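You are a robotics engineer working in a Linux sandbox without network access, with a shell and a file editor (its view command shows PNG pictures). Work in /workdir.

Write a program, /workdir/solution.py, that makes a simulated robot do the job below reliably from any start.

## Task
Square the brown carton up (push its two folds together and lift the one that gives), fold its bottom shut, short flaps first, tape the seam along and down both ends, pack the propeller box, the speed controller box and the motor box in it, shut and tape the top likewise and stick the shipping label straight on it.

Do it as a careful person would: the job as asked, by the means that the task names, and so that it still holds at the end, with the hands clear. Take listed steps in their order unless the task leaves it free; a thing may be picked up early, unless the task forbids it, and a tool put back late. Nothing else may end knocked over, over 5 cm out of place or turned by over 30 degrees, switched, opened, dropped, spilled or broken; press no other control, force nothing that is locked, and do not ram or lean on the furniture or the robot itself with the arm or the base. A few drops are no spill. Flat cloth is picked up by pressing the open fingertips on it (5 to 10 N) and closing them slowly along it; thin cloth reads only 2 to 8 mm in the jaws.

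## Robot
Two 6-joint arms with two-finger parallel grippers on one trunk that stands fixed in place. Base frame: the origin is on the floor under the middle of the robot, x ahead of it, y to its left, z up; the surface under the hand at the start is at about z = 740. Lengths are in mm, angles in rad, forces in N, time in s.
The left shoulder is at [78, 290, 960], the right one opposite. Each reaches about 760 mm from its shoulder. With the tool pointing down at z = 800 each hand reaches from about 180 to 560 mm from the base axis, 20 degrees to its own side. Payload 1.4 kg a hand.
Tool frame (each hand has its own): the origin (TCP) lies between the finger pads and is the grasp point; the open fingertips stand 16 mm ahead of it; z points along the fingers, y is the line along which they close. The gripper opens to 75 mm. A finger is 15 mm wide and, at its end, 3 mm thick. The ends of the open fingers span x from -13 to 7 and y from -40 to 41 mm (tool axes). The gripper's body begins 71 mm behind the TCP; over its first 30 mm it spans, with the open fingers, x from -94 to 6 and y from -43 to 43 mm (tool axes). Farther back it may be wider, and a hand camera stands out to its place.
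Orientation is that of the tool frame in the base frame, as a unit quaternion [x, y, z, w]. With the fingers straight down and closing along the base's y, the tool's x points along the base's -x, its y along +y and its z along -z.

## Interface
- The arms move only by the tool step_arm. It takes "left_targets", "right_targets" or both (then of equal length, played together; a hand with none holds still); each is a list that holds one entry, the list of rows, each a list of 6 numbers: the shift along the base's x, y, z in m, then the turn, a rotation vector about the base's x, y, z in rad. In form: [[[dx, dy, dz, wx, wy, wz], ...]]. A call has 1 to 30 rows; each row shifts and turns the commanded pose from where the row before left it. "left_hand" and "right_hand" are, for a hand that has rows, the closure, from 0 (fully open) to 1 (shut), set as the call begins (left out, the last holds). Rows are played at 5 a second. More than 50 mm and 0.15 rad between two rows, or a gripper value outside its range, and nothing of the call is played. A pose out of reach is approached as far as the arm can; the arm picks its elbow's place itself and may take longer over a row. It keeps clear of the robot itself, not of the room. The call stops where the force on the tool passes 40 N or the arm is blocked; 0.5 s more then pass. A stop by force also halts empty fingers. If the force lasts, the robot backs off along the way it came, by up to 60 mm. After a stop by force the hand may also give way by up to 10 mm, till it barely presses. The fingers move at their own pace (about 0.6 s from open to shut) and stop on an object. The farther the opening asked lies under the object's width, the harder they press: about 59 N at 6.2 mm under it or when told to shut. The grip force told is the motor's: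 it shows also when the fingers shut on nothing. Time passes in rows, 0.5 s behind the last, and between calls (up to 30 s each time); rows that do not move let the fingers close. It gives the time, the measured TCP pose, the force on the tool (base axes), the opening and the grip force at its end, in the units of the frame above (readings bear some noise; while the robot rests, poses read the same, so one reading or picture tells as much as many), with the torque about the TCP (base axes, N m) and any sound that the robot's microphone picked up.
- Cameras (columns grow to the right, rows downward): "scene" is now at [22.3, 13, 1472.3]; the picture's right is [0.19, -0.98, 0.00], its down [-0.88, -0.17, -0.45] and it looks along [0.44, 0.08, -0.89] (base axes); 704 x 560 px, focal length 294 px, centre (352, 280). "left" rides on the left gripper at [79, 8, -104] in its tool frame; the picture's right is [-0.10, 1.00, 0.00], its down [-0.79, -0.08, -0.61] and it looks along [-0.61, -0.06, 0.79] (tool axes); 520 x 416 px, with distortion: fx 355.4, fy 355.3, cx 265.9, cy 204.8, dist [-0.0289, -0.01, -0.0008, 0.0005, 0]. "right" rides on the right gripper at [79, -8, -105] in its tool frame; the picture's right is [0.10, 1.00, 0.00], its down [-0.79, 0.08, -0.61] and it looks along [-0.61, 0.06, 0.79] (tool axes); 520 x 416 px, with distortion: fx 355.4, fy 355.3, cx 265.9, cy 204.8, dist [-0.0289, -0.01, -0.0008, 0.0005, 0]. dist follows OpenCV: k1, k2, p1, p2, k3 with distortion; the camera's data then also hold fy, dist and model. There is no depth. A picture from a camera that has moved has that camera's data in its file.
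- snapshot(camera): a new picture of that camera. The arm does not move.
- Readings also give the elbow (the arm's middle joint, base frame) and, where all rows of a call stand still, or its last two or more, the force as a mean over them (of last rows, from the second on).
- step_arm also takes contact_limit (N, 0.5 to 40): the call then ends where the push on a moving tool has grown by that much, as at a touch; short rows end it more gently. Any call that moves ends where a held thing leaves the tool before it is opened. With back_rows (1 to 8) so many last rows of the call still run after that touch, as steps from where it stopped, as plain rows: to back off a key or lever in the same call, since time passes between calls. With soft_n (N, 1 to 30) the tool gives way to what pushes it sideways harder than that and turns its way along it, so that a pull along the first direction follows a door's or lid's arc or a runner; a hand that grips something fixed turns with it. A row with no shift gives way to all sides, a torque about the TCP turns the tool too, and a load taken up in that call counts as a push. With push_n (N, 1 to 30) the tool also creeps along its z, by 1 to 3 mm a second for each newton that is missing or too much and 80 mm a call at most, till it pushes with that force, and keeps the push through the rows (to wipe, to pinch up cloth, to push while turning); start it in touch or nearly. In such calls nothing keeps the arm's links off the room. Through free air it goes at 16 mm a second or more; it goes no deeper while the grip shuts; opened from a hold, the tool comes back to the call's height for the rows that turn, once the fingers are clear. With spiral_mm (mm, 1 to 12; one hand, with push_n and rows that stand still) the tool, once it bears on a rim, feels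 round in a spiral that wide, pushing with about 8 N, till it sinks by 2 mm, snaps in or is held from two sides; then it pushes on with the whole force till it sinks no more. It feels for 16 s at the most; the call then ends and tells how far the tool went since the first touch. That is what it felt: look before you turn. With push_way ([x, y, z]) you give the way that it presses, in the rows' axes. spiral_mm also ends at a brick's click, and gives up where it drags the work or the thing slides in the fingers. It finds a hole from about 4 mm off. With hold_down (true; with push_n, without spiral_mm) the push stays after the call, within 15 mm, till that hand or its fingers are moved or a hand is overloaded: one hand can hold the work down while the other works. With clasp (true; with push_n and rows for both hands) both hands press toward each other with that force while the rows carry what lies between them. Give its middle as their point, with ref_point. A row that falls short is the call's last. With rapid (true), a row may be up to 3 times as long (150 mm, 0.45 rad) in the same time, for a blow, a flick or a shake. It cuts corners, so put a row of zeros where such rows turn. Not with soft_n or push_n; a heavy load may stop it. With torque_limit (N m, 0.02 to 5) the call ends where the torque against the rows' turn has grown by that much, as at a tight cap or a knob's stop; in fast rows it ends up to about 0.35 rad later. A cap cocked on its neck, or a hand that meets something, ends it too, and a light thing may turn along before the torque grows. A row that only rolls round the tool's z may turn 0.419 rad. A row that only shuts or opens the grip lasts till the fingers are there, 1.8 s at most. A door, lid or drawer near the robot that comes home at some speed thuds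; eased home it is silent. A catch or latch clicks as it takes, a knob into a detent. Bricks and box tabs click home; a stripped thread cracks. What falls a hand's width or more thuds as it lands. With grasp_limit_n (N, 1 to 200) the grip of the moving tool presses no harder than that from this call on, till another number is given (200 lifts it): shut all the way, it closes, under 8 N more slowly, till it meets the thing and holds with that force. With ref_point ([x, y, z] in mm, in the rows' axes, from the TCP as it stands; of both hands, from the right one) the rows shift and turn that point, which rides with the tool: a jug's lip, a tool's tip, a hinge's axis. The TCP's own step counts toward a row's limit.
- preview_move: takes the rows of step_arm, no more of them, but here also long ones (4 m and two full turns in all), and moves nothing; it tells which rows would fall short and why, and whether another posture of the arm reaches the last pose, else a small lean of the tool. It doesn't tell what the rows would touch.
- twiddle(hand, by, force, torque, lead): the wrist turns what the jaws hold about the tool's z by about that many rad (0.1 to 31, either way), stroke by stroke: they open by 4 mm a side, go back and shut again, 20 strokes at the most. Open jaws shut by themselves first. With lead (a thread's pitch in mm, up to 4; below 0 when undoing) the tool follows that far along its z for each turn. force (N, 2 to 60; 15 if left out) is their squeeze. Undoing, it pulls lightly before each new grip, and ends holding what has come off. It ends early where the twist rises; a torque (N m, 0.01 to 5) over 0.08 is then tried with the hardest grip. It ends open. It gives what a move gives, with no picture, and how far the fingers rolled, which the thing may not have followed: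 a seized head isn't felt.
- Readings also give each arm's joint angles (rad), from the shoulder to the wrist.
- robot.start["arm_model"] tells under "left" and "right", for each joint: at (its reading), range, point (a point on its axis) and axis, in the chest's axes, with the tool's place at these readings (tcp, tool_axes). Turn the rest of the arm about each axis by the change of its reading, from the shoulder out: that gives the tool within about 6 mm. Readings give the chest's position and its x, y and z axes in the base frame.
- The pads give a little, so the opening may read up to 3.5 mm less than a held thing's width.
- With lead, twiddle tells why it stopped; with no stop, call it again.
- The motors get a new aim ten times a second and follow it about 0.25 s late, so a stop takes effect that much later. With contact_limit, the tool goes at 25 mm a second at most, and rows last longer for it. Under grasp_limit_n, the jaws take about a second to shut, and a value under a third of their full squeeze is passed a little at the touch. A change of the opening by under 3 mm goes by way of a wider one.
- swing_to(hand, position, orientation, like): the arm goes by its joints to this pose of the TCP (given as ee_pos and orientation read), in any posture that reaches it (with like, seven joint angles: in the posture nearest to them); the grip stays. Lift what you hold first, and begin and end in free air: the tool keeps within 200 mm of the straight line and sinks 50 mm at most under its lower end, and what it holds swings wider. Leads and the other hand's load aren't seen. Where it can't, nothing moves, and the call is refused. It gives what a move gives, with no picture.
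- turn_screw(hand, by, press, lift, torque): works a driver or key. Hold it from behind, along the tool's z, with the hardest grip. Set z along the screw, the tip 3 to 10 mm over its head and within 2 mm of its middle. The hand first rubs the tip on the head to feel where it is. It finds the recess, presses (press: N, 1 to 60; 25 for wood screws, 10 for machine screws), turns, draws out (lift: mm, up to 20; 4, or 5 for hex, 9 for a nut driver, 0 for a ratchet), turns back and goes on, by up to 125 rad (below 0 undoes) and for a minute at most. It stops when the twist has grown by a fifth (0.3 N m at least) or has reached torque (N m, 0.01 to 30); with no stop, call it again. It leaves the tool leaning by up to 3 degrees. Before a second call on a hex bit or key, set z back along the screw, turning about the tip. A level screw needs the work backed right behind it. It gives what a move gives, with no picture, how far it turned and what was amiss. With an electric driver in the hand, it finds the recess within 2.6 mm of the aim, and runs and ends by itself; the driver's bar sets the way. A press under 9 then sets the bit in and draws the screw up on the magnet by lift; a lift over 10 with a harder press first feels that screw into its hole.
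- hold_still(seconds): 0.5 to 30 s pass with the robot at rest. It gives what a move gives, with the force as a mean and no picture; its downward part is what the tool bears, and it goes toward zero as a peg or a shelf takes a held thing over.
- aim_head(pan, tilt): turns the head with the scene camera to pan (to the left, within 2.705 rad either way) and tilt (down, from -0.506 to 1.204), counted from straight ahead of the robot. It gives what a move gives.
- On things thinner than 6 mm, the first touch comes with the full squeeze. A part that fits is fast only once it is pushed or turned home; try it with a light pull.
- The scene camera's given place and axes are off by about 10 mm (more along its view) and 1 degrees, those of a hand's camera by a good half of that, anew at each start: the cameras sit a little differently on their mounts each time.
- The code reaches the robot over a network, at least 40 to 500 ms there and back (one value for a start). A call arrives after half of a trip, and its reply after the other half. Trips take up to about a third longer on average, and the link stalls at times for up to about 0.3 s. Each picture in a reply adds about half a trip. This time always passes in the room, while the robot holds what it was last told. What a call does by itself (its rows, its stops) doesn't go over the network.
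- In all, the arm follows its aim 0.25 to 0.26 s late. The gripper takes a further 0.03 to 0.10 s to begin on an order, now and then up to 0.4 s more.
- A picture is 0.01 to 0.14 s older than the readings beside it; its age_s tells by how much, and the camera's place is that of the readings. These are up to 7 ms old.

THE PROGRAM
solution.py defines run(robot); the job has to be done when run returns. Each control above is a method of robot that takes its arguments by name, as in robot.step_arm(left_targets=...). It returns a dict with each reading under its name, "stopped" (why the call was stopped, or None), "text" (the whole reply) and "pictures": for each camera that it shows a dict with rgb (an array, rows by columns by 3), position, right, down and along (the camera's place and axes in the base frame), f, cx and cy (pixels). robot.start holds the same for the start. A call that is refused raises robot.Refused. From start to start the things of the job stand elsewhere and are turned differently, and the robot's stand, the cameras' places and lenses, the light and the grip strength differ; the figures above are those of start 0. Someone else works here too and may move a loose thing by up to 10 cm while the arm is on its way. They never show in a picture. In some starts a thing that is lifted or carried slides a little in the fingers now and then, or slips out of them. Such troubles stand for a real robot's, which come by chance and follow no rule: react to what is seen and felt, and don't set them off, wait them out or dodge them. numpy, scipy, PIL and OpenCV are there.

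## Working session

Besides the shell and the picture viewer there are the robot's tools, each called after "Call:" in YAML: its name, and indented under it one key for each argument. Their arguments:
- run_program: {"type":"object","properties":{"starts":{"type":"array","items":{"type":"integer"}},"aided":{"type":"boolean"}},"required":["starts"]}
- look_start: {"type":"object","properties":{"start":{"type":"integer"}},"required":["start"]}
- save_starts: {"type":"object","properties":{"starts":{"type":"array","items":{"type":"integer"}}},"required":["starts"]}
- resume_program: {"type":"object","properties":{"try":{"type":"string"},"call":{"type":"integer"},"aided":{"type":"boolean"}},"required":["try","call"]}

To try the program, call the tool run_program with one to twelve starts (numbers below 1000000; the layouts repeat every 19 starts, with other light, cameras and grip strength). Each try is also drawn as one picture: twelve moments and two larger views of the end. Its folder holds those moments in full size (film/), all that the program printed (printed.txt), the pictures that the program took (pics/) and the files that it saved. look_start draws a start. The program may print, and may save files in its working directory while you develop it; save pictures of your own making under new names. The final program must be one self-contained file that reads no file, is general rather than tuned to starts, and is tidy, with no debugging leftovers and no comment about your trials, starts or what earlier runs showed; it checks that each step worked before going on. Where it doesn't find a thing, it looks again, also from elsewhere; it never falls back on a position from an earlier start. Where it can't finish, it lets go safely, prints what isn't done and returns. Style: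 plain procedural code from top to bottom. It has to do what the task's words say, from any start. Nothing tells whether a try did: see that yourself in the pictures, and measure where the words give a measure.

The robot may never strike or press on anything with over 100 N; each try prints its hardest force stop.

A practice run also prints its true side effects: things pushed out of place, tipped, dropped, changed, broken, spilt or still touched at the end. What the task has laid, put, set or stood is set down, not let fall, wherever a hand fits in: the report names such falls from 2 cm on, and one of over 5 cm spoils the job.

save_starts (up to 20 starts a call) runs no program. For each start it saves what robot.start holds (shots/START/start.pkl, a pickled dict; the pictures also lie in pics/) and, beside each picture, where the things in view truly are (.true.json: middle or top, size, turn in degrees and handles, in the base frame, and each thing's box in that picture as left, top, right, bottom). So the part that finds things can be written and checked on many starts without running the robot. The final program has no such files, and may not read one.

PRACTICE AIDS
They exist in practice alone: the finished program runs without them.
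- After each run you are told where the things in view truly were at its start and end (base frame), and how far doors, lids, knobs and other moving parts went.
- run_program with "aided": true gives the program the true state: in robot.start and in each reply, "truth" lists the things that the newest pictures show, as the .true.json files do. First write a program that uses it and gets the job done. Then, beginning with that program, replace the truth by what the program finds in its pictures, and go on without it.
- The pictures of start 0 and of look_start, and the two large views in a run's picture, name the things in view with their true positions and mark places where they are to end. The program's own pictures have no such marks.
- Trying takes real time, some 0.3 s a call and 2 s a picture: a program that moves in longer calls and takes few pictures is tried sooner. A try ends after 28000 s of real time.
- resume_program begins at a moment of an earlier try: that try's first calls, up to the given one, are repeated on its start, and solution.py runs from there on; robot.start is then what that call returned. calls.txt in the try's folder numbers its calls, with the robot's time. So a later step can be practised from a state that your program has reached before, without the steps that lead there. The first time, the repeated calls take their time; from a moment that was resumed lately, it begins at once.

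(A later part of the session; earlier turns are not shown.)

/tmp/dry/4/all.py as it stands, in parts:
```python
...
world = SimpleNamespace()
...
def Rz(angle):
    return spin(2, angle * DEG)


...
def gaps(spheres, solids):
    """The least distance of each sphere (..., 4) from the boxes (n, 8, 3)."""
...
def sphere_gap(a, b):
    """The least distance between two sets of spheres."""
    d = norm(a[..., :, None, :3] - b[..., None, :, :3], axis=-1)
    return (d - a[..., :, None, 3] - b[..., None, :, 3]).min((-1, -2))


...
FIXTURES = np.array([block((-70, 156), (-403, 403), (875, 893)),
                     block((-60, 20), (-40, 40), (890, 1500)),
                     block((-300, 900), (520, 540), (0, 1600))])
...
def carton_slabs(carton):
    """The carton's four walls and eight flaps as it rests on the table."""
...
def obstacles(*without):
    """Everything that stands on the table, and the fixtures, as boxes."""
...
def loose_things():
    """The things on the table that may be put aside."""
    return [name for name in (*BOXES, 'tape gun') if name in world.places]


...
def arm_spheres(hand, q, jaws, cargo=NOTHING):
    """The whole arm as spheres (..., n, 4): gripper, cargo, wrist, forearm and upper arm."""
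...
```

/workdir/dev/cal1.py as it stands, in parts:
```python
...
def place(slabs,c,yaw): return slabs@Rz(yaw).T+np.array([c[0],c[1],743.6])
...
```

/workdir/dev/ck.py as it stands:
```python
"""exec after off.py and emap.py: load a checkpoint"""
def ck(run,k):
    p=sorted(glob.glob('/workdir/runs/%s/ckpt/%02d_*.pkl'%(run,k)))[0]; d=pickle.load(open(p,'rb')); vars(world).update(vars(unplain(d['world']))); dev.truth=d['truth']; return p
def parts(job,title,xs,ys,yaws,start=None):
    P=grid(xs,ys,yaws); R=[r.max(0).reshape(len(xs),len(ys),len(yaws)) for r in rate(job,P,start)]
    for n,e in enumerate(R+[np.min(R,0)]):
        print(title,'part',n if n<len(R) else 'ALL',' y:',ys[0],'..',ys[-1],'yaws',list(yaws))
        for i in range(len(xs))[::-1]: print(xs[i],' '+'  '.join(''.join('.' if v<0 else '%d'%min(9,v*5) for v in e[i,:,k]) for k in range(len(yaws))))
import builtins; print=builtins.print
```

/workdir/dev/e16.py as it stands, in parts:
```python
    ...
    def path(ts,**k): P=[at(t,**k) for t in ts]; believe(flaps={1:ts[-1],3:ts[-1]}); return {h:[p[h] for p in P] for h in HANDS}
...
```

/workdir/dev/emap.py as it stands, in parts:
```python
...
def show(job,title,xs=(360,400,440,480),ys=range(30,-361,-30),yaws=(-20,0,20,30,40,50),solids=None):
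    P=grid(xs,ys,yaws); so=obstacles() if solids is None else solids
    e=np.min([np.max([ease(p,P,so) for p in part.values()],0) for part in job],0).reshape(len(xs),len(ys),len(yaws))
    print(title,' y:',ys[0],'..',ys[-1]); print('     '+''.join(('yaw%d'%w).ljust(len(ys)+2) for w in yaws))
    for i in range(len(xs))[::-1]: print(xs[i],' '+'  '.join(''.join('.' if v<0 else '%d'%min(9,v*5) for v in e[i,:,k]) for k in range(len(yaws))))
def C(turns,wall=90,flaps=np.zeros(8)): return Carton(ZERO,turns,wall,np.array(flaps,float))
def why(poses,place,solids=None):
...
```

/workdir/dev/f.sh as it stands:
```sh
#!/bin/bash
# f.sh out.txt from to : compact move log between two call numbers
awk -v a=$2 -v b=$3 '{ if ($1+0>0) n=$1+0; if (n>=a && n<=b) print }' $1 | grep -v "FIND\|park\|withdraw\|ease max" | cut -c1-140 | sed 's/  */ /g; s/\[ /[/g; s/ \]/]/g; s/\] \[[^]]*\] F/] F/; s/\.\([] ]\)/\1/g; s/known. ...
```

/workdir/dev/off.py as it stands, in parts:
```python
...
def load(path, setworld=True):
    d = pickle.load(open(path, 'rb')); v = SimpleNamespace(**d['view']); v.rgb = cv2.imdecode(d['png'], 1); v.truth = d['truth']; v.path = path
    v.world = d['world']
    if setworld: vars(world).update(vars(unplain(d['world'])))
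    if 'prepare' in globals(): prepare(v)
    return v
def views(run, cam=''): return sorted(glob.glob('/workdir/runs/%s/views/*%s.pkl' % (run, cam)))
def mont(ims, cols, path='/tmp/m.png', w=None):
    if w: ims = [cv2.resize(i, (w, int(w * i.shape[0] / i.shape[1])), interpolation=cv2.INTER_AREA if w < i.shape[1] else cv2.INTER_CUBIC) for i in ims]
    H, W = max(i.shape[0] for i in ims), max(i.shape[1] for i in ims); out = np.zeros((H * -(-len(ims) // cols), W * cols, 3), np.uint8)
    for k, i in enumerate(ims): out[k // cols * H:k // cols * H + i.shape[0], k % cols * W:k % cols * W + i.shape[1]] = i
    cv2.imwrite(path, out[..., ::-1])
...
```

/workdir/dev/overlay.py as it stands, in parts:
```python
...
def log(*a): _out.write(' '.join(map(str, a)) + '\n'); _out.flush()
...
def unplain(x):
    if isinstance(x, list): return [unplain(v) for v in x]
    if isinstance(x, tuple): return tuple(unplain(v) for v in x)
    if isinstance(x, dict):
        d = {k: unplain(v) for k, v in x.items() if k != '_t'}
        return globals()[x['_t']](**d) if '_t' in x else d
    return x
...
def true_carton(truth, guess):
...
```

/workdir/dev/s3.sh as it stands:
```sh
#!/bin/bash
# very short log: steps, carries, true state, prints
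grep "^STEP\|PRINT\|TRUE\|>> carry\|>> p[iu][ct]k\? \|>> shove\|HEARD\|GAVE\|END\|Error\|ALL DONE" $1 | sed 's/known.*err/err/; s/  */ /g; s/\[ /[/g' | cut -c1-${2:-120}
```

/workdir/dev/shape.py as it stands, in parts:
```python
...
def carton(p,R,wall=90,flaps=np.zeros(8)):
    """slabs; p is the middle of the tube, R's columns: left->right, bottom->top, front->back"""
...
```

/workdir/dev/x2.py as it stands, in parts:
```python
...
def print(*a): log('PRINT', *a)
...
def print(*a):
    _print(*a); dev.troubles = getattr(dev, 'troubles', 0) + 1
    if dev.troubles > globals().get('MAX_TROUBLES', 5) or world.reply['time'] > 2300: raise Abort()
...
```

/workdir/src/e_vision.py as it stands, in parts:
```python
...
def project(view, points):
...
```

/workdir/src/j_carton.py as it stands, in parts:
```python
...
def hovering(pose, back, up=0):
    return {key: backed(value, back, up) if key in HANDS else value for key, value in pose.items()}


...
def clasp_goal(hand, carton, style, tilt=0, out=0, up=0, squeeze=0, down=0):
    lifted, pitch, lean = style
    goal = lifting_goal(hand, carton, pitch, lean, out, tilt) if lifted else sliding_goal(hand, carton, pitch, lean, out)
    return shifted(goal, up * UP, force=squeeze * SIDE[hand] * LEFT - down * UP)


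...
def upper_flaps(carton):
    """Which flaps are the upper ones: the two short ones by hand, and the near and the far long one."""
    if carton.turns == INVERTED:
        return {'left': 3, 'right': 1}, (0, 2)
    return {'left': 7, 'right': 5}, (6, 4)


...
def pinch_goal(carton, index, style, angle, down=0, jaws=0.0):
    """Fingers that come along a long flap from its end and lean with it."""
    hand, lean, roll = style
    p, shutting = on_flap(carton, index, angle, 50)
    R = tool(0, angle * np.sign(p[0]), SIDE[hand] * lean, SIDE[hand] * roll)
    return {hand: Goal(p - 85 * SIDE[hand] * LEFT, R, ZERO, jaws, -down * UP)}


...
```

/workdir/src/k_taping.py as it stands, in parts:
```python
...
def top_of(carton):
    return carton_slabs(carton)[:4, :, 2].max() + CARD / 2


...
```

```bash
cd /workdir; cat > /tmp/t.py <<'EOF'
exec(open('/workdir/dev/off.py').read()); exec(open('/workdir/dev/emap.py').read()); exec(open('/workdir/dev/ck.py').read())
ck('050_start7',2)
c=world.carton._replace(wall=90.)
so=obstacles('carton',*loose_things())
for pl in ((365,-275,-2),(350,-245,-2)):
  for lean in (50,34,20,10):
    for pitch in (0,15,30,45,60):
        print(pl,lean,pitch,end=' '); why([{'right':clasp_goal('right',c,(22,pitch,lean),squeeze=4)}],pl,so)
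EOF
python3 /tmp/t.py; python3 - <<'EOF'
import pickle,numpy as np
np.set_printoptions(precision=0,suppress=True,linewidth=200)
L=pickle.load(open('/workdir/dev/layouts.pkl','rb'))
for k in sorted(L): print(k,'feeder',L[k][0]['label feeder'],'leaf',L[k][0]['leaflet'],'gun',L[k][0]['tape gun'],'carton',L[k][1])
EOF
```

```text
(365, -275, -2) 50 0 0 r m-0.30 J6 -0.30 aimJ6 -0.30 gap 130(#6) aimfix 127 self 144
(365, -275, -2) 50 15 0 r m-0.48 J6 -0.48 aimJ6 -0.48 gap 111(#8) aimfix 109 self 141
(365, -275, -2) 50 30 0 r m-0.68 J6 -0.68 aimJ6 -0.68 gap 90(#8) aimfix 86 self 132
(365, -275, -2) 50 45 0 r m-0.93 J6 -0.93 aimJ6 -0.93 gap 72(#13) aimfix 68 self 127
(365, -275, -2) 50 60 0 r m-0.90 J6 -0.90 aimJ6 -0.90 gap 58(#13) aimfix 53 self 127
(365, -275, -2) 34 0 0 r m-0.05 J6 -0.05 aimJ6 -0.05 gap 130(#6) aimfix 126 self 154
(365, -275, -2) 34 15 0 r m-0.16 J6 -0.16 aimJ6 -0.16 gap 112(#8) aimfix 108 self 142
(365, -275, -2) 34 30 0 r m-0.28 J6 -0.28 aimJ6 -0.28 gap 90(#8) aimfix 84 self 124
(365, -275, -2) 34 45 0 r m-0.40 J6 -0.40 aimJ6 -0.40 gap 65(#22) aimfix 57 self 111
(365, -275, -2) 34 60 0 r m-0.50 J6 -0.50 aimJ6 -0.50 gap 29(#22) aimfix 21 self 96
(365, -275, -2) 20 0 0 r m0.13 J6 0.13 aimJ6 0.13 gap 131(#6) aimfix 127 self 158
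(365, -275, -2) 20 15 0 r m0.07 J6 0.07 aimJ6 0.07 gap 113(#8) aimfix 108 self 139
(365, -275, -2) 20 30 0 r m0.01 J6 0.01 aimJ6 0.01 gap 93(#8) aimfix 86 self 115
(365, -275, -2) 20 45 0 r m-0.03 J6 -0.03 aimJ6 -0.03 gap 55(#22) aimfix 50 self 79
(365, -275, -2) 20 60 0 r m-0.01 J6 -0.01 aimJ6 -0.01 gap 8(#22) aimfix 3 self 60
(365, -275, -2) 10 0 0 r m0.25 J6 0.25 aimJ6 0.25 gap 131(#6) aimfix 129 self 161
(365, -275, -2) 10 15 0 r m0.21 J6 0.21 aimJ6 0.21 gap 114(#8) aimfix 110 self 142
(365, -275, -2) 10 30 0 r m0.18 J6 0.18 aimJ6 0.18 gap 96(#8) aimfix 91 self 104
(365, -275, -2) 10 45 0 r m0.17 J3 0.17 aimJ3 0.16 gap 56(#22) aimfix 52 self 64
(365, -275, -2) 10 60 0 r m-0.05 J3 -0.05 aimJ3 -0.06 gap 8(#22) aimfix 5 self 42
(350, -245, -2) 50 0 0 r m-0.24 J6 -0.24 aimJ6 -0.24 gap 114(#6) aimfix 111 self 136
(350, -245, -2) 50 15 0 r m-0.41 J6 -0.41 aimJ6 -0.41 gap 96(#8) aimfix 94 self 126
(350, -245, -2) 50 30 0 r m-0.61 J6 -0.61 aimJ6 -0.61 gap 75(#8) aimfix 71 self 115
(350, -245, -2) 50 45 0 r m-0.86 J6 -0.86 aimJ6 -0.86 gap 56(#13) aimfix 52 self 103
(350, -245, -2) 50 60 0 r m-0.97 J6 -0.97 aimJ6 -0.97 gap 40(#22) aimfix 34 self 103
(350, -245, -2) 34 0 0 r m0.02 J6 0.02 aimJ6 0.02 gap 115(#6) aimfix 111 self 140
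(350, -245, -2) 34 15 0 r m-0.08 J6 -0.08 aimJ6 -0.08 gap 97(#8) aimfix 93 self 122
(350, -245, -2) 34 30 0 r m-0.18 J6 -0.18 aimJ6 -0.18 gap 75(#8) aimfix 69 self 102
(350, -245, -2) 34 45 0 r m-0.29 J6 -0.29 aimJ6 -0.29 gap 44(#22) aimfix 39 self 80
(350, -245, -2) 34 60 0 r m-0.38 J6 -0.38 aimJ6 -0.38 gap 2(#22) aimfix -5 self 65
(350, -245, -2) 20 0 0 r m0.22 J6 0.22 aimJ6 0.22 gap 116(#6) aimfix 113 self 144
(350, -245, -2) 20 15 0 r m0.17 J6 0.17 aimJ6 0.17 gap 98(#8) aimfix 94 self 122
(350, -245, -2) 20 30 0 r m0.12 J6 0.12 aimJ6 0.12 gap 77(#8) aimfix 72 self 90
(350, -245, -2) 20 45 0 r m0.09 J6 0.09 aimJ6 0.08 gap 46(#22) aimfix 41 self 52
(350, -245, -2) 20 60 0 r m-0.07 J3 -0.07 aimJ3 -0.08 gap -2(#22) aimfix -5 self 32
(350, -245, -2) 10 0 0 r m0.34 J6 0.34 aimJ6 0.34 gap 116(#6) aimfix 115 self 146
(350, -245, -2) 10 15 0 r m0.32 J6 0.32 aimJ6 0.32 gap 99(#8) aimfix 97 self 127
(350, -245, -2) 10 30 0 r m0.30 J6 0.30 aimJ6 0.30 gap 81(#8) aimfix 77 self 82
(350, -245, -2) 10 45 0 r m0.07 J3 0.07 aimJ3 0.06 gap 47(#22) aimfix 44 self 40
(350, -245, -2) 10 60 0 r m-0.17 J3 -0.17 aimJ3 -0.17 gap -1(#22) aimfix -2 self 18
0 feeder [501. 150.   0.] leaf [ 602. -150.    0.] gun [ 389. -441.   10.] carton [ 365. -150.   -0.]
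1 feeder [583. 205.  -3.] leaf [736. -69.   6.] gun [ 538. -473.  -13.] carton [ 492. -210.   -3.]
2 feeder [551. 100.   0.] leaf [ 652. -200.    0.] gun [ 439. -491.   10.] carton [ 440. -221.   -0.]
3 feeder [620.  76.   7.] leaf [ 616. -240.    6.] gun [ 594. -562.    3.] carton [ 390. -251.    0.]
4 feeder [509.  48.  16.] leaf [ 623. -282.    3.] gun [ 401. -543.   11.] carton [ 346. -271.   26.]
5 feeder [586.  96.   6.] leaf [ 683. -143.    1.] gun [ 413. -485.   13.] carton [ 444. -202.  -30.]
6 feeder [413.  86.  22.] leaf [577. -88.  -4.] gun [ 339. -524.   15.] carton [ 367. -180.   40.]
7 feeder [501.   0.   0.] leaf [ 602. -300.    0.] gun [ 389. -591.   10.] carton [ 365. -300.   -0.]
8 feeder [572. 156. -22.] leaf [ 656. -149.  -11.] gun [ 435. -454.   -7.] carton [ 389. -132.   28.]
9 feeder [528.  56.  25.] leaf [ 583. -330.   -2.] gun [ 382. -567.   28.] carton [ 332. -268.  -25.]
10 feeder [498.  16.  13.] leaf [ 612. -178.    0.] gun [ 450. -567.    3.] carton [ 338. -285.   -7.]
11 feeder [530. 139.   9.] leaf [725. -61.  -4.] gun [ 553. -443.   -1.] carton [ 487. -194.    4.]
12 feeder [467. 165. -17.] leaf [ 661. -130.    7.] gun [ 445. -522.   10.] carton [ 397. -257.   18.]
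13 feeder [501.  50.   0.] leaf [ 602. -250.    0.] gun [ 389. -541.   10.] carton [ 365. -250.   -0.]
14 feeder [620.  46.   5.] leaf [ 729. -318.   -6.] gun [ 484. -592.   23.] carton [ 453. -342.   16.]
15 feeder [601.  50.   0.] leaf [ 702. -250.    0.] gun [ 489. -541.   10.] carton [ 465. -250.   -0.]
16 feeder [504.  32.  -2.] leaf [ 647. -207.   -9.] gun [ 525. -586.   19.] carton [ 463. -281.  -19.]
17 feeder [601. 150.   0.] leaf [ 702. -150.    0.] gun [ 489. -441.   10.] carton [ 434. -107.   -3.]
18 feeder [511.  68.  16.] leaf [ 661. -230.    2.] gun [ 399. -568.   16.] carton [ 450. -270.   -9.]
```

```bash
cd /workdir; for r in runs/04[4-9]_*; do echo "== $r"; dev/s3.sh $r/out.txt 100 | sed -n '/STEP 2/,/STEP 4/p' | grep -v "wall 2 \|pick\|put\|carry squar\|STEP 2" | cut -c1-75; done
```

```text
== runs/044_start10
== runs/044_start11
 201 >> carry 0
 TRUE T0 [450.8 -98.4 20.1] wall 86 flaps [0 0 0 0 0 0 1 0] err [-10.4 -1.1
 215 >> carry 0
 TRUE T0 [458.3 -96.5 16. ] wall 82 flaps [2 0 0 0 0 0 1 0] err [-10.6 -1.3
 228 >> carry 0
 TRUE T0 [467.6 -94.8 11.3] wall 79 flaps [2 0 0 0 0 0 1 0] err [-10.7 -1.3
 242 >> carry 1
 TRUE T0 [383.8 -91. 20.2] wall 78 flaps [2 1 2 1 0 0 0 1] err [-9.6 -1. -0
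 257 >> carry 0
 TRUE T0 [416.5 -90.4 2.7] wall 79 flaps [2 1 2 1 0 0 0 1] err [-10. -1. 0.
 270 >> carry 1
 TRUE T0 [316.1 -78.2 54.4] wall 83 flaps [1 1 2 1 1 0 0 1] err [-9.6 -1. 0
 286 >> carry 0
PRINT stand it on its head: there is no place for the carton
 TRUE T0 [316. -78.3 54.5] wall 83 flaps [1 1 2 1 0 0 0 1] err [-9.4 -1.1 0
 292 >> carry 0
PRINT stand it on its head: there is no place for the carton
 TRUE T0 [316. -78.3 54.5] wall 83 flaps [1 1 2 1 0 0 0 1] err [-9.5 -1. 0.
 298 >> carry 0
PRINT stand it on its head: there is no place for the carton
 TRUE T0 [316. -78.3 54.5] wall 83 flaps [1 1 2 1 0 0 0 1] err [-9.6 -1.1 0
 304 >> carry 0
PRINT stand it on its head: there is no place for the carton
 TRUE T0 [316. -78.3 54.5] wall 83 flaps [1 1 2 1 0 0 0 1] err [-9.6 -1. 0.
 310 >> carry 0
PRINT stand it on its head: there is no place for the carton
GAVE UP stand it on its head
END time 689 calls 315 cpu 120
== runs/044_start13
== runs/044_start15
 159 >> carry 0
 TRUE T0 [480.2 -164. 2.9] wall 85 flaps [0 0 0 0 1 0 0 2] err [3.3 -7.7 -0
 172 >> carry 0
 TRUE T0 [480.4 -162. 2.5] wall 85 flaps [0 0 0 0 1 0 0 1] err [3.7 -8. -0.
 186 >> carry 1
 TRUE T0 [480.4 -162. 2.5] wall 85 flaps [0 0 0 0 1 0 0 1] err [3.8 -8.1 -0
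 TRUE T1 [393.6 -85.5 18.3] wall 71 flaps [0 1 0 1 2 0 2 0] err [5.9 -7.5 -
STEP 3 fold the short bottom flaps cpu 61
 TRUE T1 [455.6 -227.2 40.9] wall 71 flaps [-14 -1 -1 9 0 -1 1 0] err [5. -
PRINT fold the short bottom flaps: the short flaps do not stay down
 TRUE T1 [455.6 -227.2 40.9] wall 71 flaps [-14 -1 -1 9 0 -1 1 0] err [5.2 
 235 >> carry 0 short_folding
PRINT fold the short bottom flaps: there is no place for the carton
 TRUE T1 [455.6 -227.2 40.9] wall 71 flaps [-14 -1 -1 9 0 -1 1 0] err [5.5 
 241 >> carry 0 short_folding
PRINT fold the short bottom flaps: there is no place for the carton
 TRUE T1 [455.6 -227.2 40.9] wall 71 flaps [-14 -1 -1 9 0 -1 1 0] err [5.5 
 247 >> carry 0 short_folding
PRINT fold the short bottom flaps: there is no place for the carton
 TRUE T1 [455.6 -227.2 40.9] wall 71 flaps [-14 -1 -1 9 0 -1 1 0] err [5.3 
 253 >> carry 0 short_folding
PRINT fold the short bottom flaps: there is no place for the carton
GAVE UP fold the short bottom flaps
END time 515 calls 258 cpu 77
== runs/044_start16
== runs/044_start17
 197 >> carry 1
 TRUE T1 [453.1 -48.8 6.1] wall 86 flaps [0 0 0 0 2 0 0 0] err [-13.9 7.5 1
STEP 3 fold the short bottom flaps cpu 56
 TRUE T1 [448.6 -56.6 25.9] wall 78 flaps [-1 31 -10 8 -1 -1 0 0] err [-10.
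STEP 4 fold the long bottom flaps cpu 58
== runs/044_start8
 171 >> carry 1
 TRUE T1 [401.1 -41.1 11.6] wall 87 flaps [0 1 0 1 2 0 1 0] err [1.9 0.7 0.
STEP 3 fold the short bottom flaps cpu 45
 TRUE T1 [403.9 -41. 11.4] wall 87 flaps [-1 73 -1 75 0 0 2 1] err [1.7 0.4
STEP 4 fold the long bottom flaps cpu 47
== runs/045_start8
== runs/046_start11
== runs/046_start13
== runs/048_start0
PRINT square the carton up: the hands do not hold the carton
 TRUE T0 [435.1 -169.1 -16. ] wall 90 flaps [0 0 0 2 0 0 0 0] err [-3.9 -0.
STEP 3 stand it on its head cpu 106
 179 >> carry turning [440. -140. -8.]
 TRUE T0 [413.2 -118. -2.2] wall 90 flaps [3 0 0 0 1 0 0 0] err [-3.4 0.6 -
 191 >> carry turning [440. -140. -8.]
 TRUE T0 [411.5 -114.6 -1.8] wall 90 flaps [3 0 0 0 1 0 0 1] err [-3.3 1.8 
 204 >> carry <lambda> [380. -130. 0.] 1
 TRUE T1 [436.5 -120.9 15.7] wall 77 flaps [0 1 0 1 1 0 0 1] err [-1.7 -2. 
STEP 4 fold the short bottom flaps cpu 131
== runs/048_start1
 TRUE T0 [475.4 -158.5 -5.7] wall 90 flaps [0 0 0 0 3 0 0 -1] err [-6.1 7.3
STEP 3 stand it on its head cpu 102
 249 >> carry <lambda> [380. -130. 0.] 1
 TRUE T1 [388.4 -135.1 -2. ] wall 89 flaps [0 0 0 1 2 0 0 -2] err [-4.1 4.1
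STEP 4 fold the short bottom flaps cpu 107
== runs/048_start7
 TRUE T0 [437.4 -185.3 -9.9] wall 89 flaps [0 0 0 0 2 0 0 -1] err [-9.6 -2.
STEP 3 stand it on its head cpu 147
 252 >> carry turning [440. -140. -8.]
 TRUE T0 [437.3 -185.2 -9.8] wall 89 flaps [0 0 0 0 2 0 0 0] err [-9.5 -2.1
 TRUE T0 [410.3 -92.7 -2.4] wall 89 flaps [4 0 0 0 2 0 0 1] err [-9.4 -0.5 
 280 >> carry <lambda> [380. -130. 0.] 1
 TRUE T1 [413. -128.8 4.9] wall 84 flaps [0 1 0 1 1 0 0 0] err [-7.5 -3.8 -
STEP 4 fold the short bottom flaps cpu 166
== runs/048_start8
PRINT square the carton up: the hands do not hold the carton
 TRUE T0 [430. -129. 2.1] wall 90 flaps [0 0 0 0 0 0 0 1] err [1. 0.8 -0. ]
STEP 3 stand it on its head cpu 66
 154 >> carry turning [440. -140. -8.]
 TRUE T0 [423.2 -117.5 -6.9] wall 89 flaps [2 0 0 0 0 0 0 1] err [1. 0.9 0.
 165 >> carry <lambda> [380. -130. 0.] 1
 TRUE T1 [374.3 -79.5 2. ] wall 87 flaps [0 1 0 1 1 0 1 0] err [2.2 0.2 0.5
STEP 4 fold the short bottom flaps cpu 83
== runs/049_start0
== runs/049_start1
== runs/049_start16
== runs/049_start6
== runs/049_start7
== runs/049_start8
```

```bash
cd /workdir; grep -n "<< arrange \[('right'" runs/050_start*/out.txt | cut -c1-100; grep -B1 -A1 "leant" runs/049*/out.txt | grep -v leant | cut -c1-170 | head -30; cat > /tmp/t.py <<'EOF'
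exec(open('/workdir/dev/off.py').read()); exec(open('/workdir/dev/emap.py').read()); exec(open('/workdir/dev/ck.py').read())
L=pickle.load(open('/workdir/runs/050_start16/log.pkl','rb')); L={e[0]:e for e in L}
v=load(views('050_start16')[0]); 
for p in views('050_start16','scene'):
    if int(os.path.basename(p)[:4])<=430: last=p
v=load(last); print(last, world.carton)
for n in (430,431,435,437):
    q=np.array(L[n][3]['right_joint angles'])[[0,1,3,4,5,6]]
    S=arm_spheres('right',q,49); so=carton_slabs(world.carton)
    g=gaps(S,so); f=gaps(S,FIXTURES)
    print(n,np.round(q,2).tolist(),'carton',g.round(0).astype(int).tolist(),'\nfix',f[-20:].round(0).astype(int).tolist(), 'self',sphere_gap(S[:-20],S[-6:]))
print(S[-20:].round(0))
EOF
python3 /tmp/t.py
```

```text
runs/050_start1/out.txt:492:      << arrange [('right', 1, 1), None]
runs/050_start1/out.txt:537:      << arrange [('right', 1, 1), None]
runs/050_start1/out.txt:592:      << arrange [('right', 1, 1), None]
runs/050_start16/out.txt:628:      << arrange [('right', -1, 1), None]
runs/050_start16/out.txt:690:      << arrange [('right', -1, 1), None]
runs/050_start16/out.txt:748:      << arrange [('right', -1, 1), None]
runs/050_start8/out.txt:496:      << arrange [('right', 1, 1), None]
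runs/050_start8/out.txt:537:      << arrange [('right', 1, 1), None]
runs/050_start8/out.txt:589:      << arrange [('right', 1, 1), None]
/workdir/runs/050_start16/views/0429_scene.pkl Carton(place=array([ 355.4, -165.1,   -7.3]), turns=3, wall=np.float64(89.63965690715081), flaps=array([89.3, 85.9, 89.4, 85.9,  1.9,  1. ,  0.3,  1.2]))
430 [0.57, 0.58, 1.84, 0.92, 1.78, -0.86] carton [14, 52, 9, 52, 2, 42, -7, 29, -5, 32, 37, 7, 26, 6, 24, 32, 43, 63, 66, 69, 58, 27, 37, 18, 2, 94, 90, 90, 122, 147, 176, 206, 238, 271, 235, 243, 239, 205, 177, 158, 152, 160] 
fix [172, 195, 219, 224, 210, 215, 216, 223, 235, 247, 234, 222, 230, 181, 205, 200, 157, 113, 69, 25] self 178.22326965171015
431 [0.58, 0.6, 1.88, 0.78, 1.77, -0.85] carton [22, 31, 17, 44, 8, 35, -1, 24, 1, 26, 34, 11, 16, 11, 27, 21, 29, 60, 61, 62, 49, 10, 23, 4, -10, 82, 75, 76, 108, 135, 165, 197, 230, 265, 231, 239, 235, 201, 174, 156, 151, 160] 
fix [168, 192, 218, 212, 197, 203, 205, 213, 226, 244, 234, 223, 229, 181, 205, 199, 155, 112, 68, 25] self 188.49221355445735
435 [0.59, 0.61, 1.88, 0.78, 1.76, -0.85] carton [20, 30, 15, 42, 6, 37, -3, 26, -1, 28, 35, 10, 16, 9, 25, 21, 27, 58, 59, 60, 48, 9, 21, 2, -13, 80, 73, 74, 106, 133, 163, 196, 229, 264, 230, 239, 234, 201, 173, 156, 151, 160] 
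fix [166, 191, 216, 210, 196, 201, 203, 211, 225, 243, 234, 223, 229, 180, 204, 199, 154, 111, 68, 25] self 187.85775328064483
437 [0.59, 0.61, 1.88, 0.75, 1.76, -0.85] carton [23, 27, 18, 39, 9, 34, 0, 24, 1, 26, 33, 12, 14, 11, 26, 19, 25, 59, 60, 61, 48, 8, 20, 0, -14, 78, 71, 72, 105, 132, 162, 195, 228, 263, 229, 238, 233, 200, 173, 155, 151, 160] 
fix [167, 191, 217, 209, 194, 200, 202, 210, 224, 242, 234, 223, 229, 181, 205, 198, 154, 111, 68, 25] self 190.77378495235422
[[ 353. -105.  939.   36.]
 [ 380.  -87.  933.   36.]
 [ 407.  -70.  928.   36.]
 [ 372. -110. 1012.   38.]
 [ 356.  -86. 1012.   38.]
 [ 364.  -98. 1012.   40.]
 [ 344. -111. 1045.   40.]
 [ 324. -124. 1078.   40.]
 [ 304. -138. 1111.   40.]
 [ 284. -151. 1144.   40.]
 [ 264. -164. 1177.   40.]
 [ 244. -177. 1210.   40.]
 [ 218. -225. 1175.   42.]
 [ 190. -184. 1175.   42.]
 [ 204. -204. 1175.   42.]
 [ 178. -221. 1132.   42.]
 [ 153. -238. 1089.   42.]
 [ 128. -255. 1046.   42.]
 [ 102. -272. 1003.   42.]
 [  77. -289.  960.   42.]]
```

```bash
cd /workdir; grep -h "has moved\|not in the hand\|missed" runs/*/out.txt | sort | uniq -c; dev/f.sh runs/050_start8/out.txt 519 546 | grep -v " l \[" ; cat > /tmp/t.py <<'EOF'
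exec(open('/workdir/dev/off.py').read())
ims=[]
for run,ns in (('050_start1',None),('050_start8',None),('050_start16',None)):
    for p in views(run,'scene'):
        d=pickle.load(open(p,'rb')); w=unplain(d['world']); c=w.carton
        if c is None or w.maybe and False: continue
        f=c.flaps[:4] if c.turns==1 else c.flaps[4:]
        if c.turns in (1,3) and f.min()>80 and c.place[2]>30:
            v=load(p); uv=project(v,np.r_[c.place[:2],top_of(c)-30]).astype(int)
            im=cv2.resize(v.rgb[uv[1]-60:uv[1]+60,uv[0]-60:uv[0]+60],None,fx=2.6,fy=2.6,interpolation=cv2.INTER_CUBIC); cv2.putText(im,run[9:]+' '+str(v.n),(4,16),0,.55,(255,0,0),2); ims.append(im)
mont(ims[:16],4); import builtins; builtins.print(len(ims))
EOF
python3 /tmp/t.py
```

```text
      2 PRINT pack the boxes: the speed controller box has moved
      1 PRINT square the carton up: the fingers have missed the motor box
525  work r [523 -237 790] e [-2.7 0.4 -4.1] F [0.5 0.1 0.6] w22
526  settle r [523 -237 790] e [-0.2 -0.3 -0.7] F [0.1 0.1 0.1] w22
527  work r [512 -224 790] e [0.9 -1.1 2.3] F [0.2 0.7 -0.9] w22
 HEARD rip
528  work r [512 -223 790] e [2.7 -0.4 2.8] F [-3.7 4.2 -0.4] w22
 HEARD snap, rip, rip
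529  work r [512 -223 834] e [1.9 -0.4 1.5] F [-3.7 4.3 -0.3] w22
530  work r [512 -223 834] e [-0.3 0.1 2.5] F [-0.4 1.2 -0.7] w22
531  work r [497 -205 862] e [-1.2 -0.1 1.4] F [0.4 0.5 -0.6] w22
 HEARD rip
532  work r [497 -205 850] e [3.7 -0.6 6.6] F [-0.5 0.9 -7.7] w22
 HEARD rip, rip
533  work r [463 -164 850] e [4.4 -0.9 5.1] F [0.1 1.6 -8.6] w22
 HEARD rip, rip, rip, rip
539  work r [382 -64 850] e [1.1 -2.7 0.6] F [-1.8 0.1 -5.8] w22
540  work r [361 -39 830] e [0 2.4 0.6] F [-0.3 -0 0.4] w22
541  settle r [361 -39 830] e [-0.4 1.9 -1] F [-0 -0.2 0.1] w22
542  settle r [361 -39 830] e [0.1 1.4 -1.3] F [-0.6 -0.2 0.4] w22
 HEARD rip
543  work r [364 -42 830] e [-1.6 6 -4.7] F [4.1 -4.9 -0.7] w22
 HEARD rip, rip, snap, rip
544  work r [364 -42 790] e [-1.3 5.9 -2.2] F [4.1 -4.7 -0.6] w22
 HEARD snap, rip, snap
545  work r [361 -39 790] e [0.4 2 2] F [0.2 -0.1 -0.5] w22
546  work r [343 -16 890] e [0.2 -4.9 -6.5] F [-1.1 -0.1 1] w22
22
```

View /tmp/m.png

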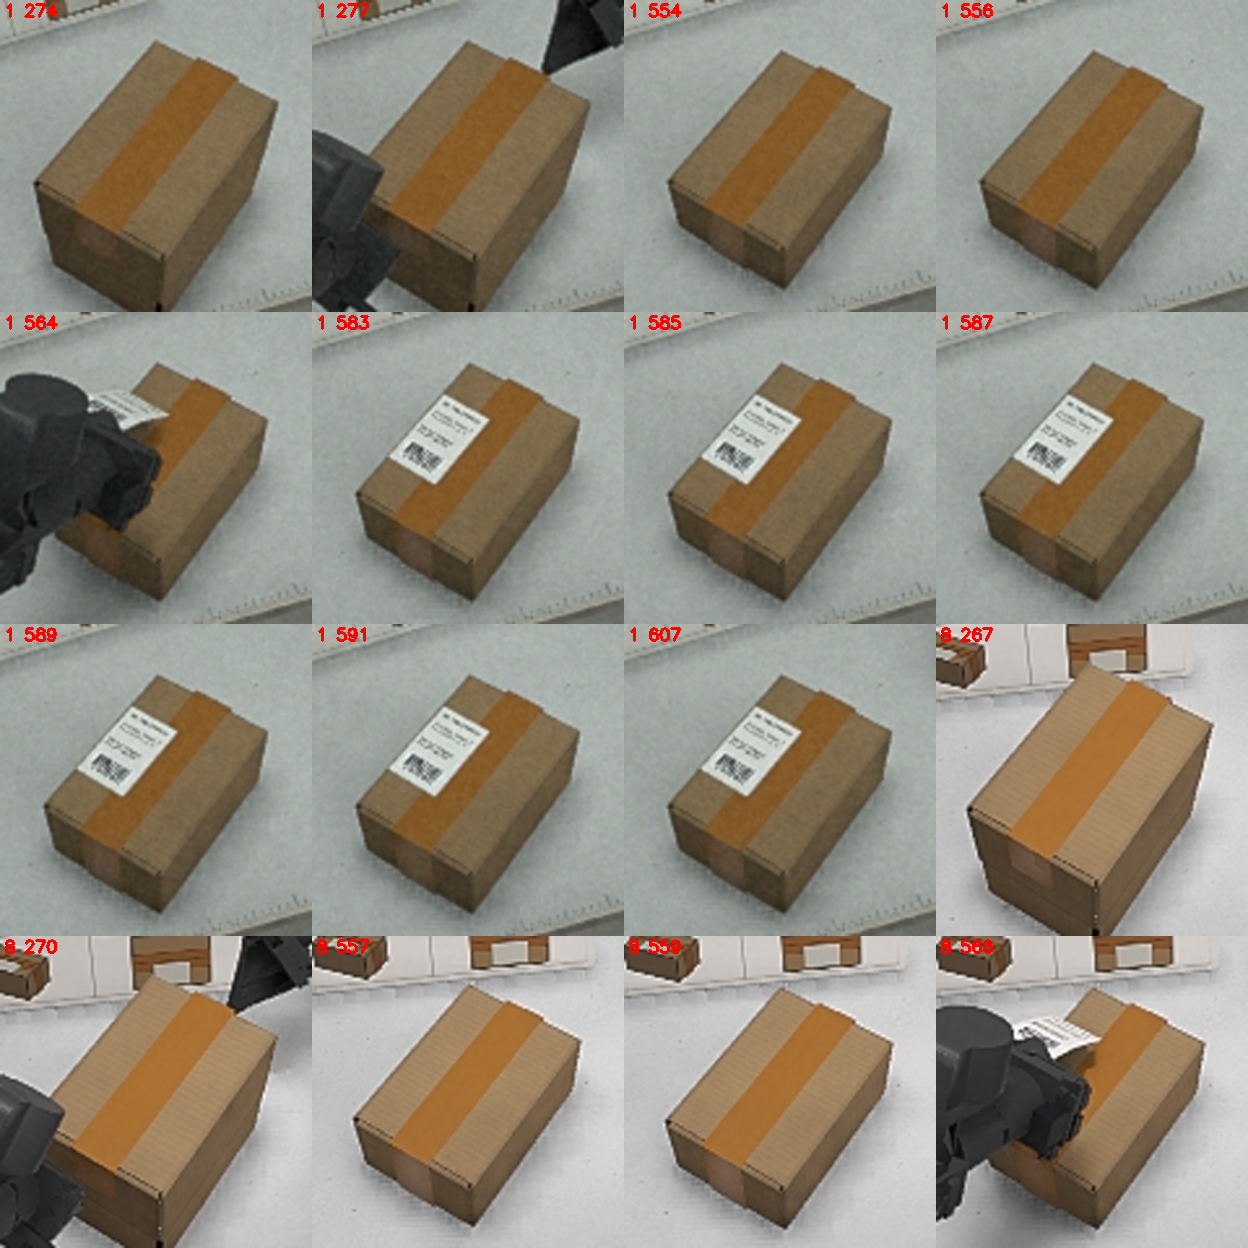

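```bash
cd /workdir; cat > /tmp/t.py <<'EOF'
exec(open('/workdir/dev/off.py').read()); exec(open('/workdir/dev/emap.py').read())
import builtins; print=builtins.print
for T in (1,3):
  c=C(T,90,[0,86,0,86,0,0,0,0] if T==1 else [90,90,90,90,0,86,0,86])
  far=upper_flaps(c)[1][1]
  for lean in (74,70,66):
    st=('left',lean,90)
    job=[{0:[pinch_goal(c,far,st,72,9),pinch_goal(c,far,st,0,9),hovering(pinch_goal(c,far,st,0,jaws=34.),65),hovering(pinch_goal(c,far,st,42,jaws=24.),65)]}]
    show(job,'T%d lean %d'%(T,lean),xs=(335,365,395,425),ys=range(-90,-251,-20),yaws=(-10,-6,-2,2,6))
  near=upper_flaps(c)[1][0]; st=('left',74,90)
  job=[{0:[pinch_goal(c,near,st,72,9),pinch_goal(c,near,st,0,9),hovering(pinch_goal(c,near,st,0,jaws=34.),65),hovering(pinch_goal(c,near,st,42,jaws=24.),65)]}]
  show(job,'T%d near'%(T),xs=(335,365,395,425),ys=range(-90,-251,-20),yaws=(-10,-6,-2,2,6))
why([pinch_goal(c,far,st,72,9),pinch_goal(c,far,st,0,9),hovering(pinch_goal(c,far,st,0,jaws=34.),65),hovering(pinch_goal(c,far,st,42,jaws=24.),65)],(395,-225,3))
for run in ('050_start1','050_start8'):
    v=load(views(run,'scene')[-1]); t=v.truth['shipping label']; c,_,_=true_carton(v.truth,world.carton)
    print(t, Rz(-c.place[2])@(np.array(t['centre'])-np.r_[c.place[:2],0]), c.place)
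EOF
python3 /tmp/t.py
```

```text
T1 lean 74  y: -90 .. -250
     yaw-10     yaw-6      yaw-2      yaw2       yaw6       
425  466666520  666666665  666666666  666666666  666666666
395  666666666  666666666  666666666  666666666  666666666
365  666666666  666666666  666666666  666666666  456666666
335  666666666  666666666  456666666  345666666  124555544
T1 lean 70  y: -90 .. -250
     yaw-10     yaw-6      yaw-2      yaw2       yaw6       
425  3444431..  666666652  666666666  666666666  666666666
395  666666663  666666666  666666666  666666666  666666666
365  666666666  666666666  666666666  666666666  566666666
335  666666666  666666666  666666666  456666666  345555444
T1 lean 66  y: -90 .. -250
     yaw-10     yaw-6      yaw-2      yaw2       yaw6       
425  122110...  66666641.  666666664  666666666  666666666
395  666666530  666666666  666666666  666666666  666666666
365  666666666  666666666  666666666  666666666  666666666
335  666666666  666666666  666666666  666666666  566555544
T1 near  y: -90 .. -250
     yaw-10     yaw-6      yaw-2      yaw2       yaw6       
425  ..1223456  222346666  235666666  466666666  666666666
395  .22234566  223466666  346666666  566666666  666666666
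365  122345666  234566666  456666666  666666666  666666666
335  223456666  245666666  566666666  666666666  666666666
T3 lean 74  y: -90 .. -250
     yaw-10     yaw-6      yaw-2      yaw2       yaw6       
425  666666663  666666666  345666666  123566666  .02356666
395  566666666  234566666  .02356666  ..0135666  ...023566
365  123456666  ..0235666  ...013566  ....02466  .....1356
335  ...024566  ....02466  .....0246  ......123  ........0
T3 lean 70  y: -90 .. -250
     yaw-10     yaw-6      yaw-2      yaw2       yaw6       
425  666666630  666666666  456666666  234666666  012466666
395  566666666  235666666  012456666  ..1246666  ...135666
365  123466666  ..1246666  ...024666  ....13566  ....02344
335  ...124666  ....13566  .....1344  .....0011  .........
T3 lean 66  y: -90 .. -250
     yaw-10     yaw-6      yaw-2      yaw2       yaw6       
425  66666530.  666666663  456666666  235666666  024566666
395  566666665  345666666  023566666  .01356666  ..0246666
365  124566666  .01356666  ..0135666  ...024556  ....11223
335  ..0135666  ...024556  ....01222  .........  .........
T3 near  y: -90 .. -250
     yaw-10     yaw-6      yaw-2      yaw2       yaw6       
425  ..2223456  222346666  235666666  466666666  666666666
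395  .22234566  223466666  346666666  566666666  666666666
365  222345666  234566666  456666666  666666666  666666666
335  223456666  245666666  566666666  666666666  666666666
0 l m0.20 J4 0.20 aimJ4 0.41 gap 69(#25) aimfix 60 self 216
1 l m0.70 J5 0.70 aimJ5 0.74 gap 136(#38) aimfix 129 self 240
2 l m0.60 J5 0.60 aimJ5 0.60 gap 152(#38) aimfix 152 self 240
3 l m0.56 J4 0.56 aimJ4 0.56 gap 111(#25) aimfix 111 self 213
{'name': 'shipping label', 'centre': [474.0, -112.0, 840.0], 'size': [60.0, 100.0, 0.0], 'yaw': -141.0, 'tilt': 0, 'foot_top_z': [839.0, 841.0]} [ 39.2   1.9 840. ] [ 444.8 -138.3   39.2]
{'name': 'shipping label', 'centre': [465.0, -110.0, 840.0], 'size': [60.0, 100.0, 0.0], 'yaw': -141.0, 'tilt': 0, 'foot_top_z': [840.0, 841.0]} [ 36.2   1.1 840. ] [ 437.5 -133.6   39. ]
```

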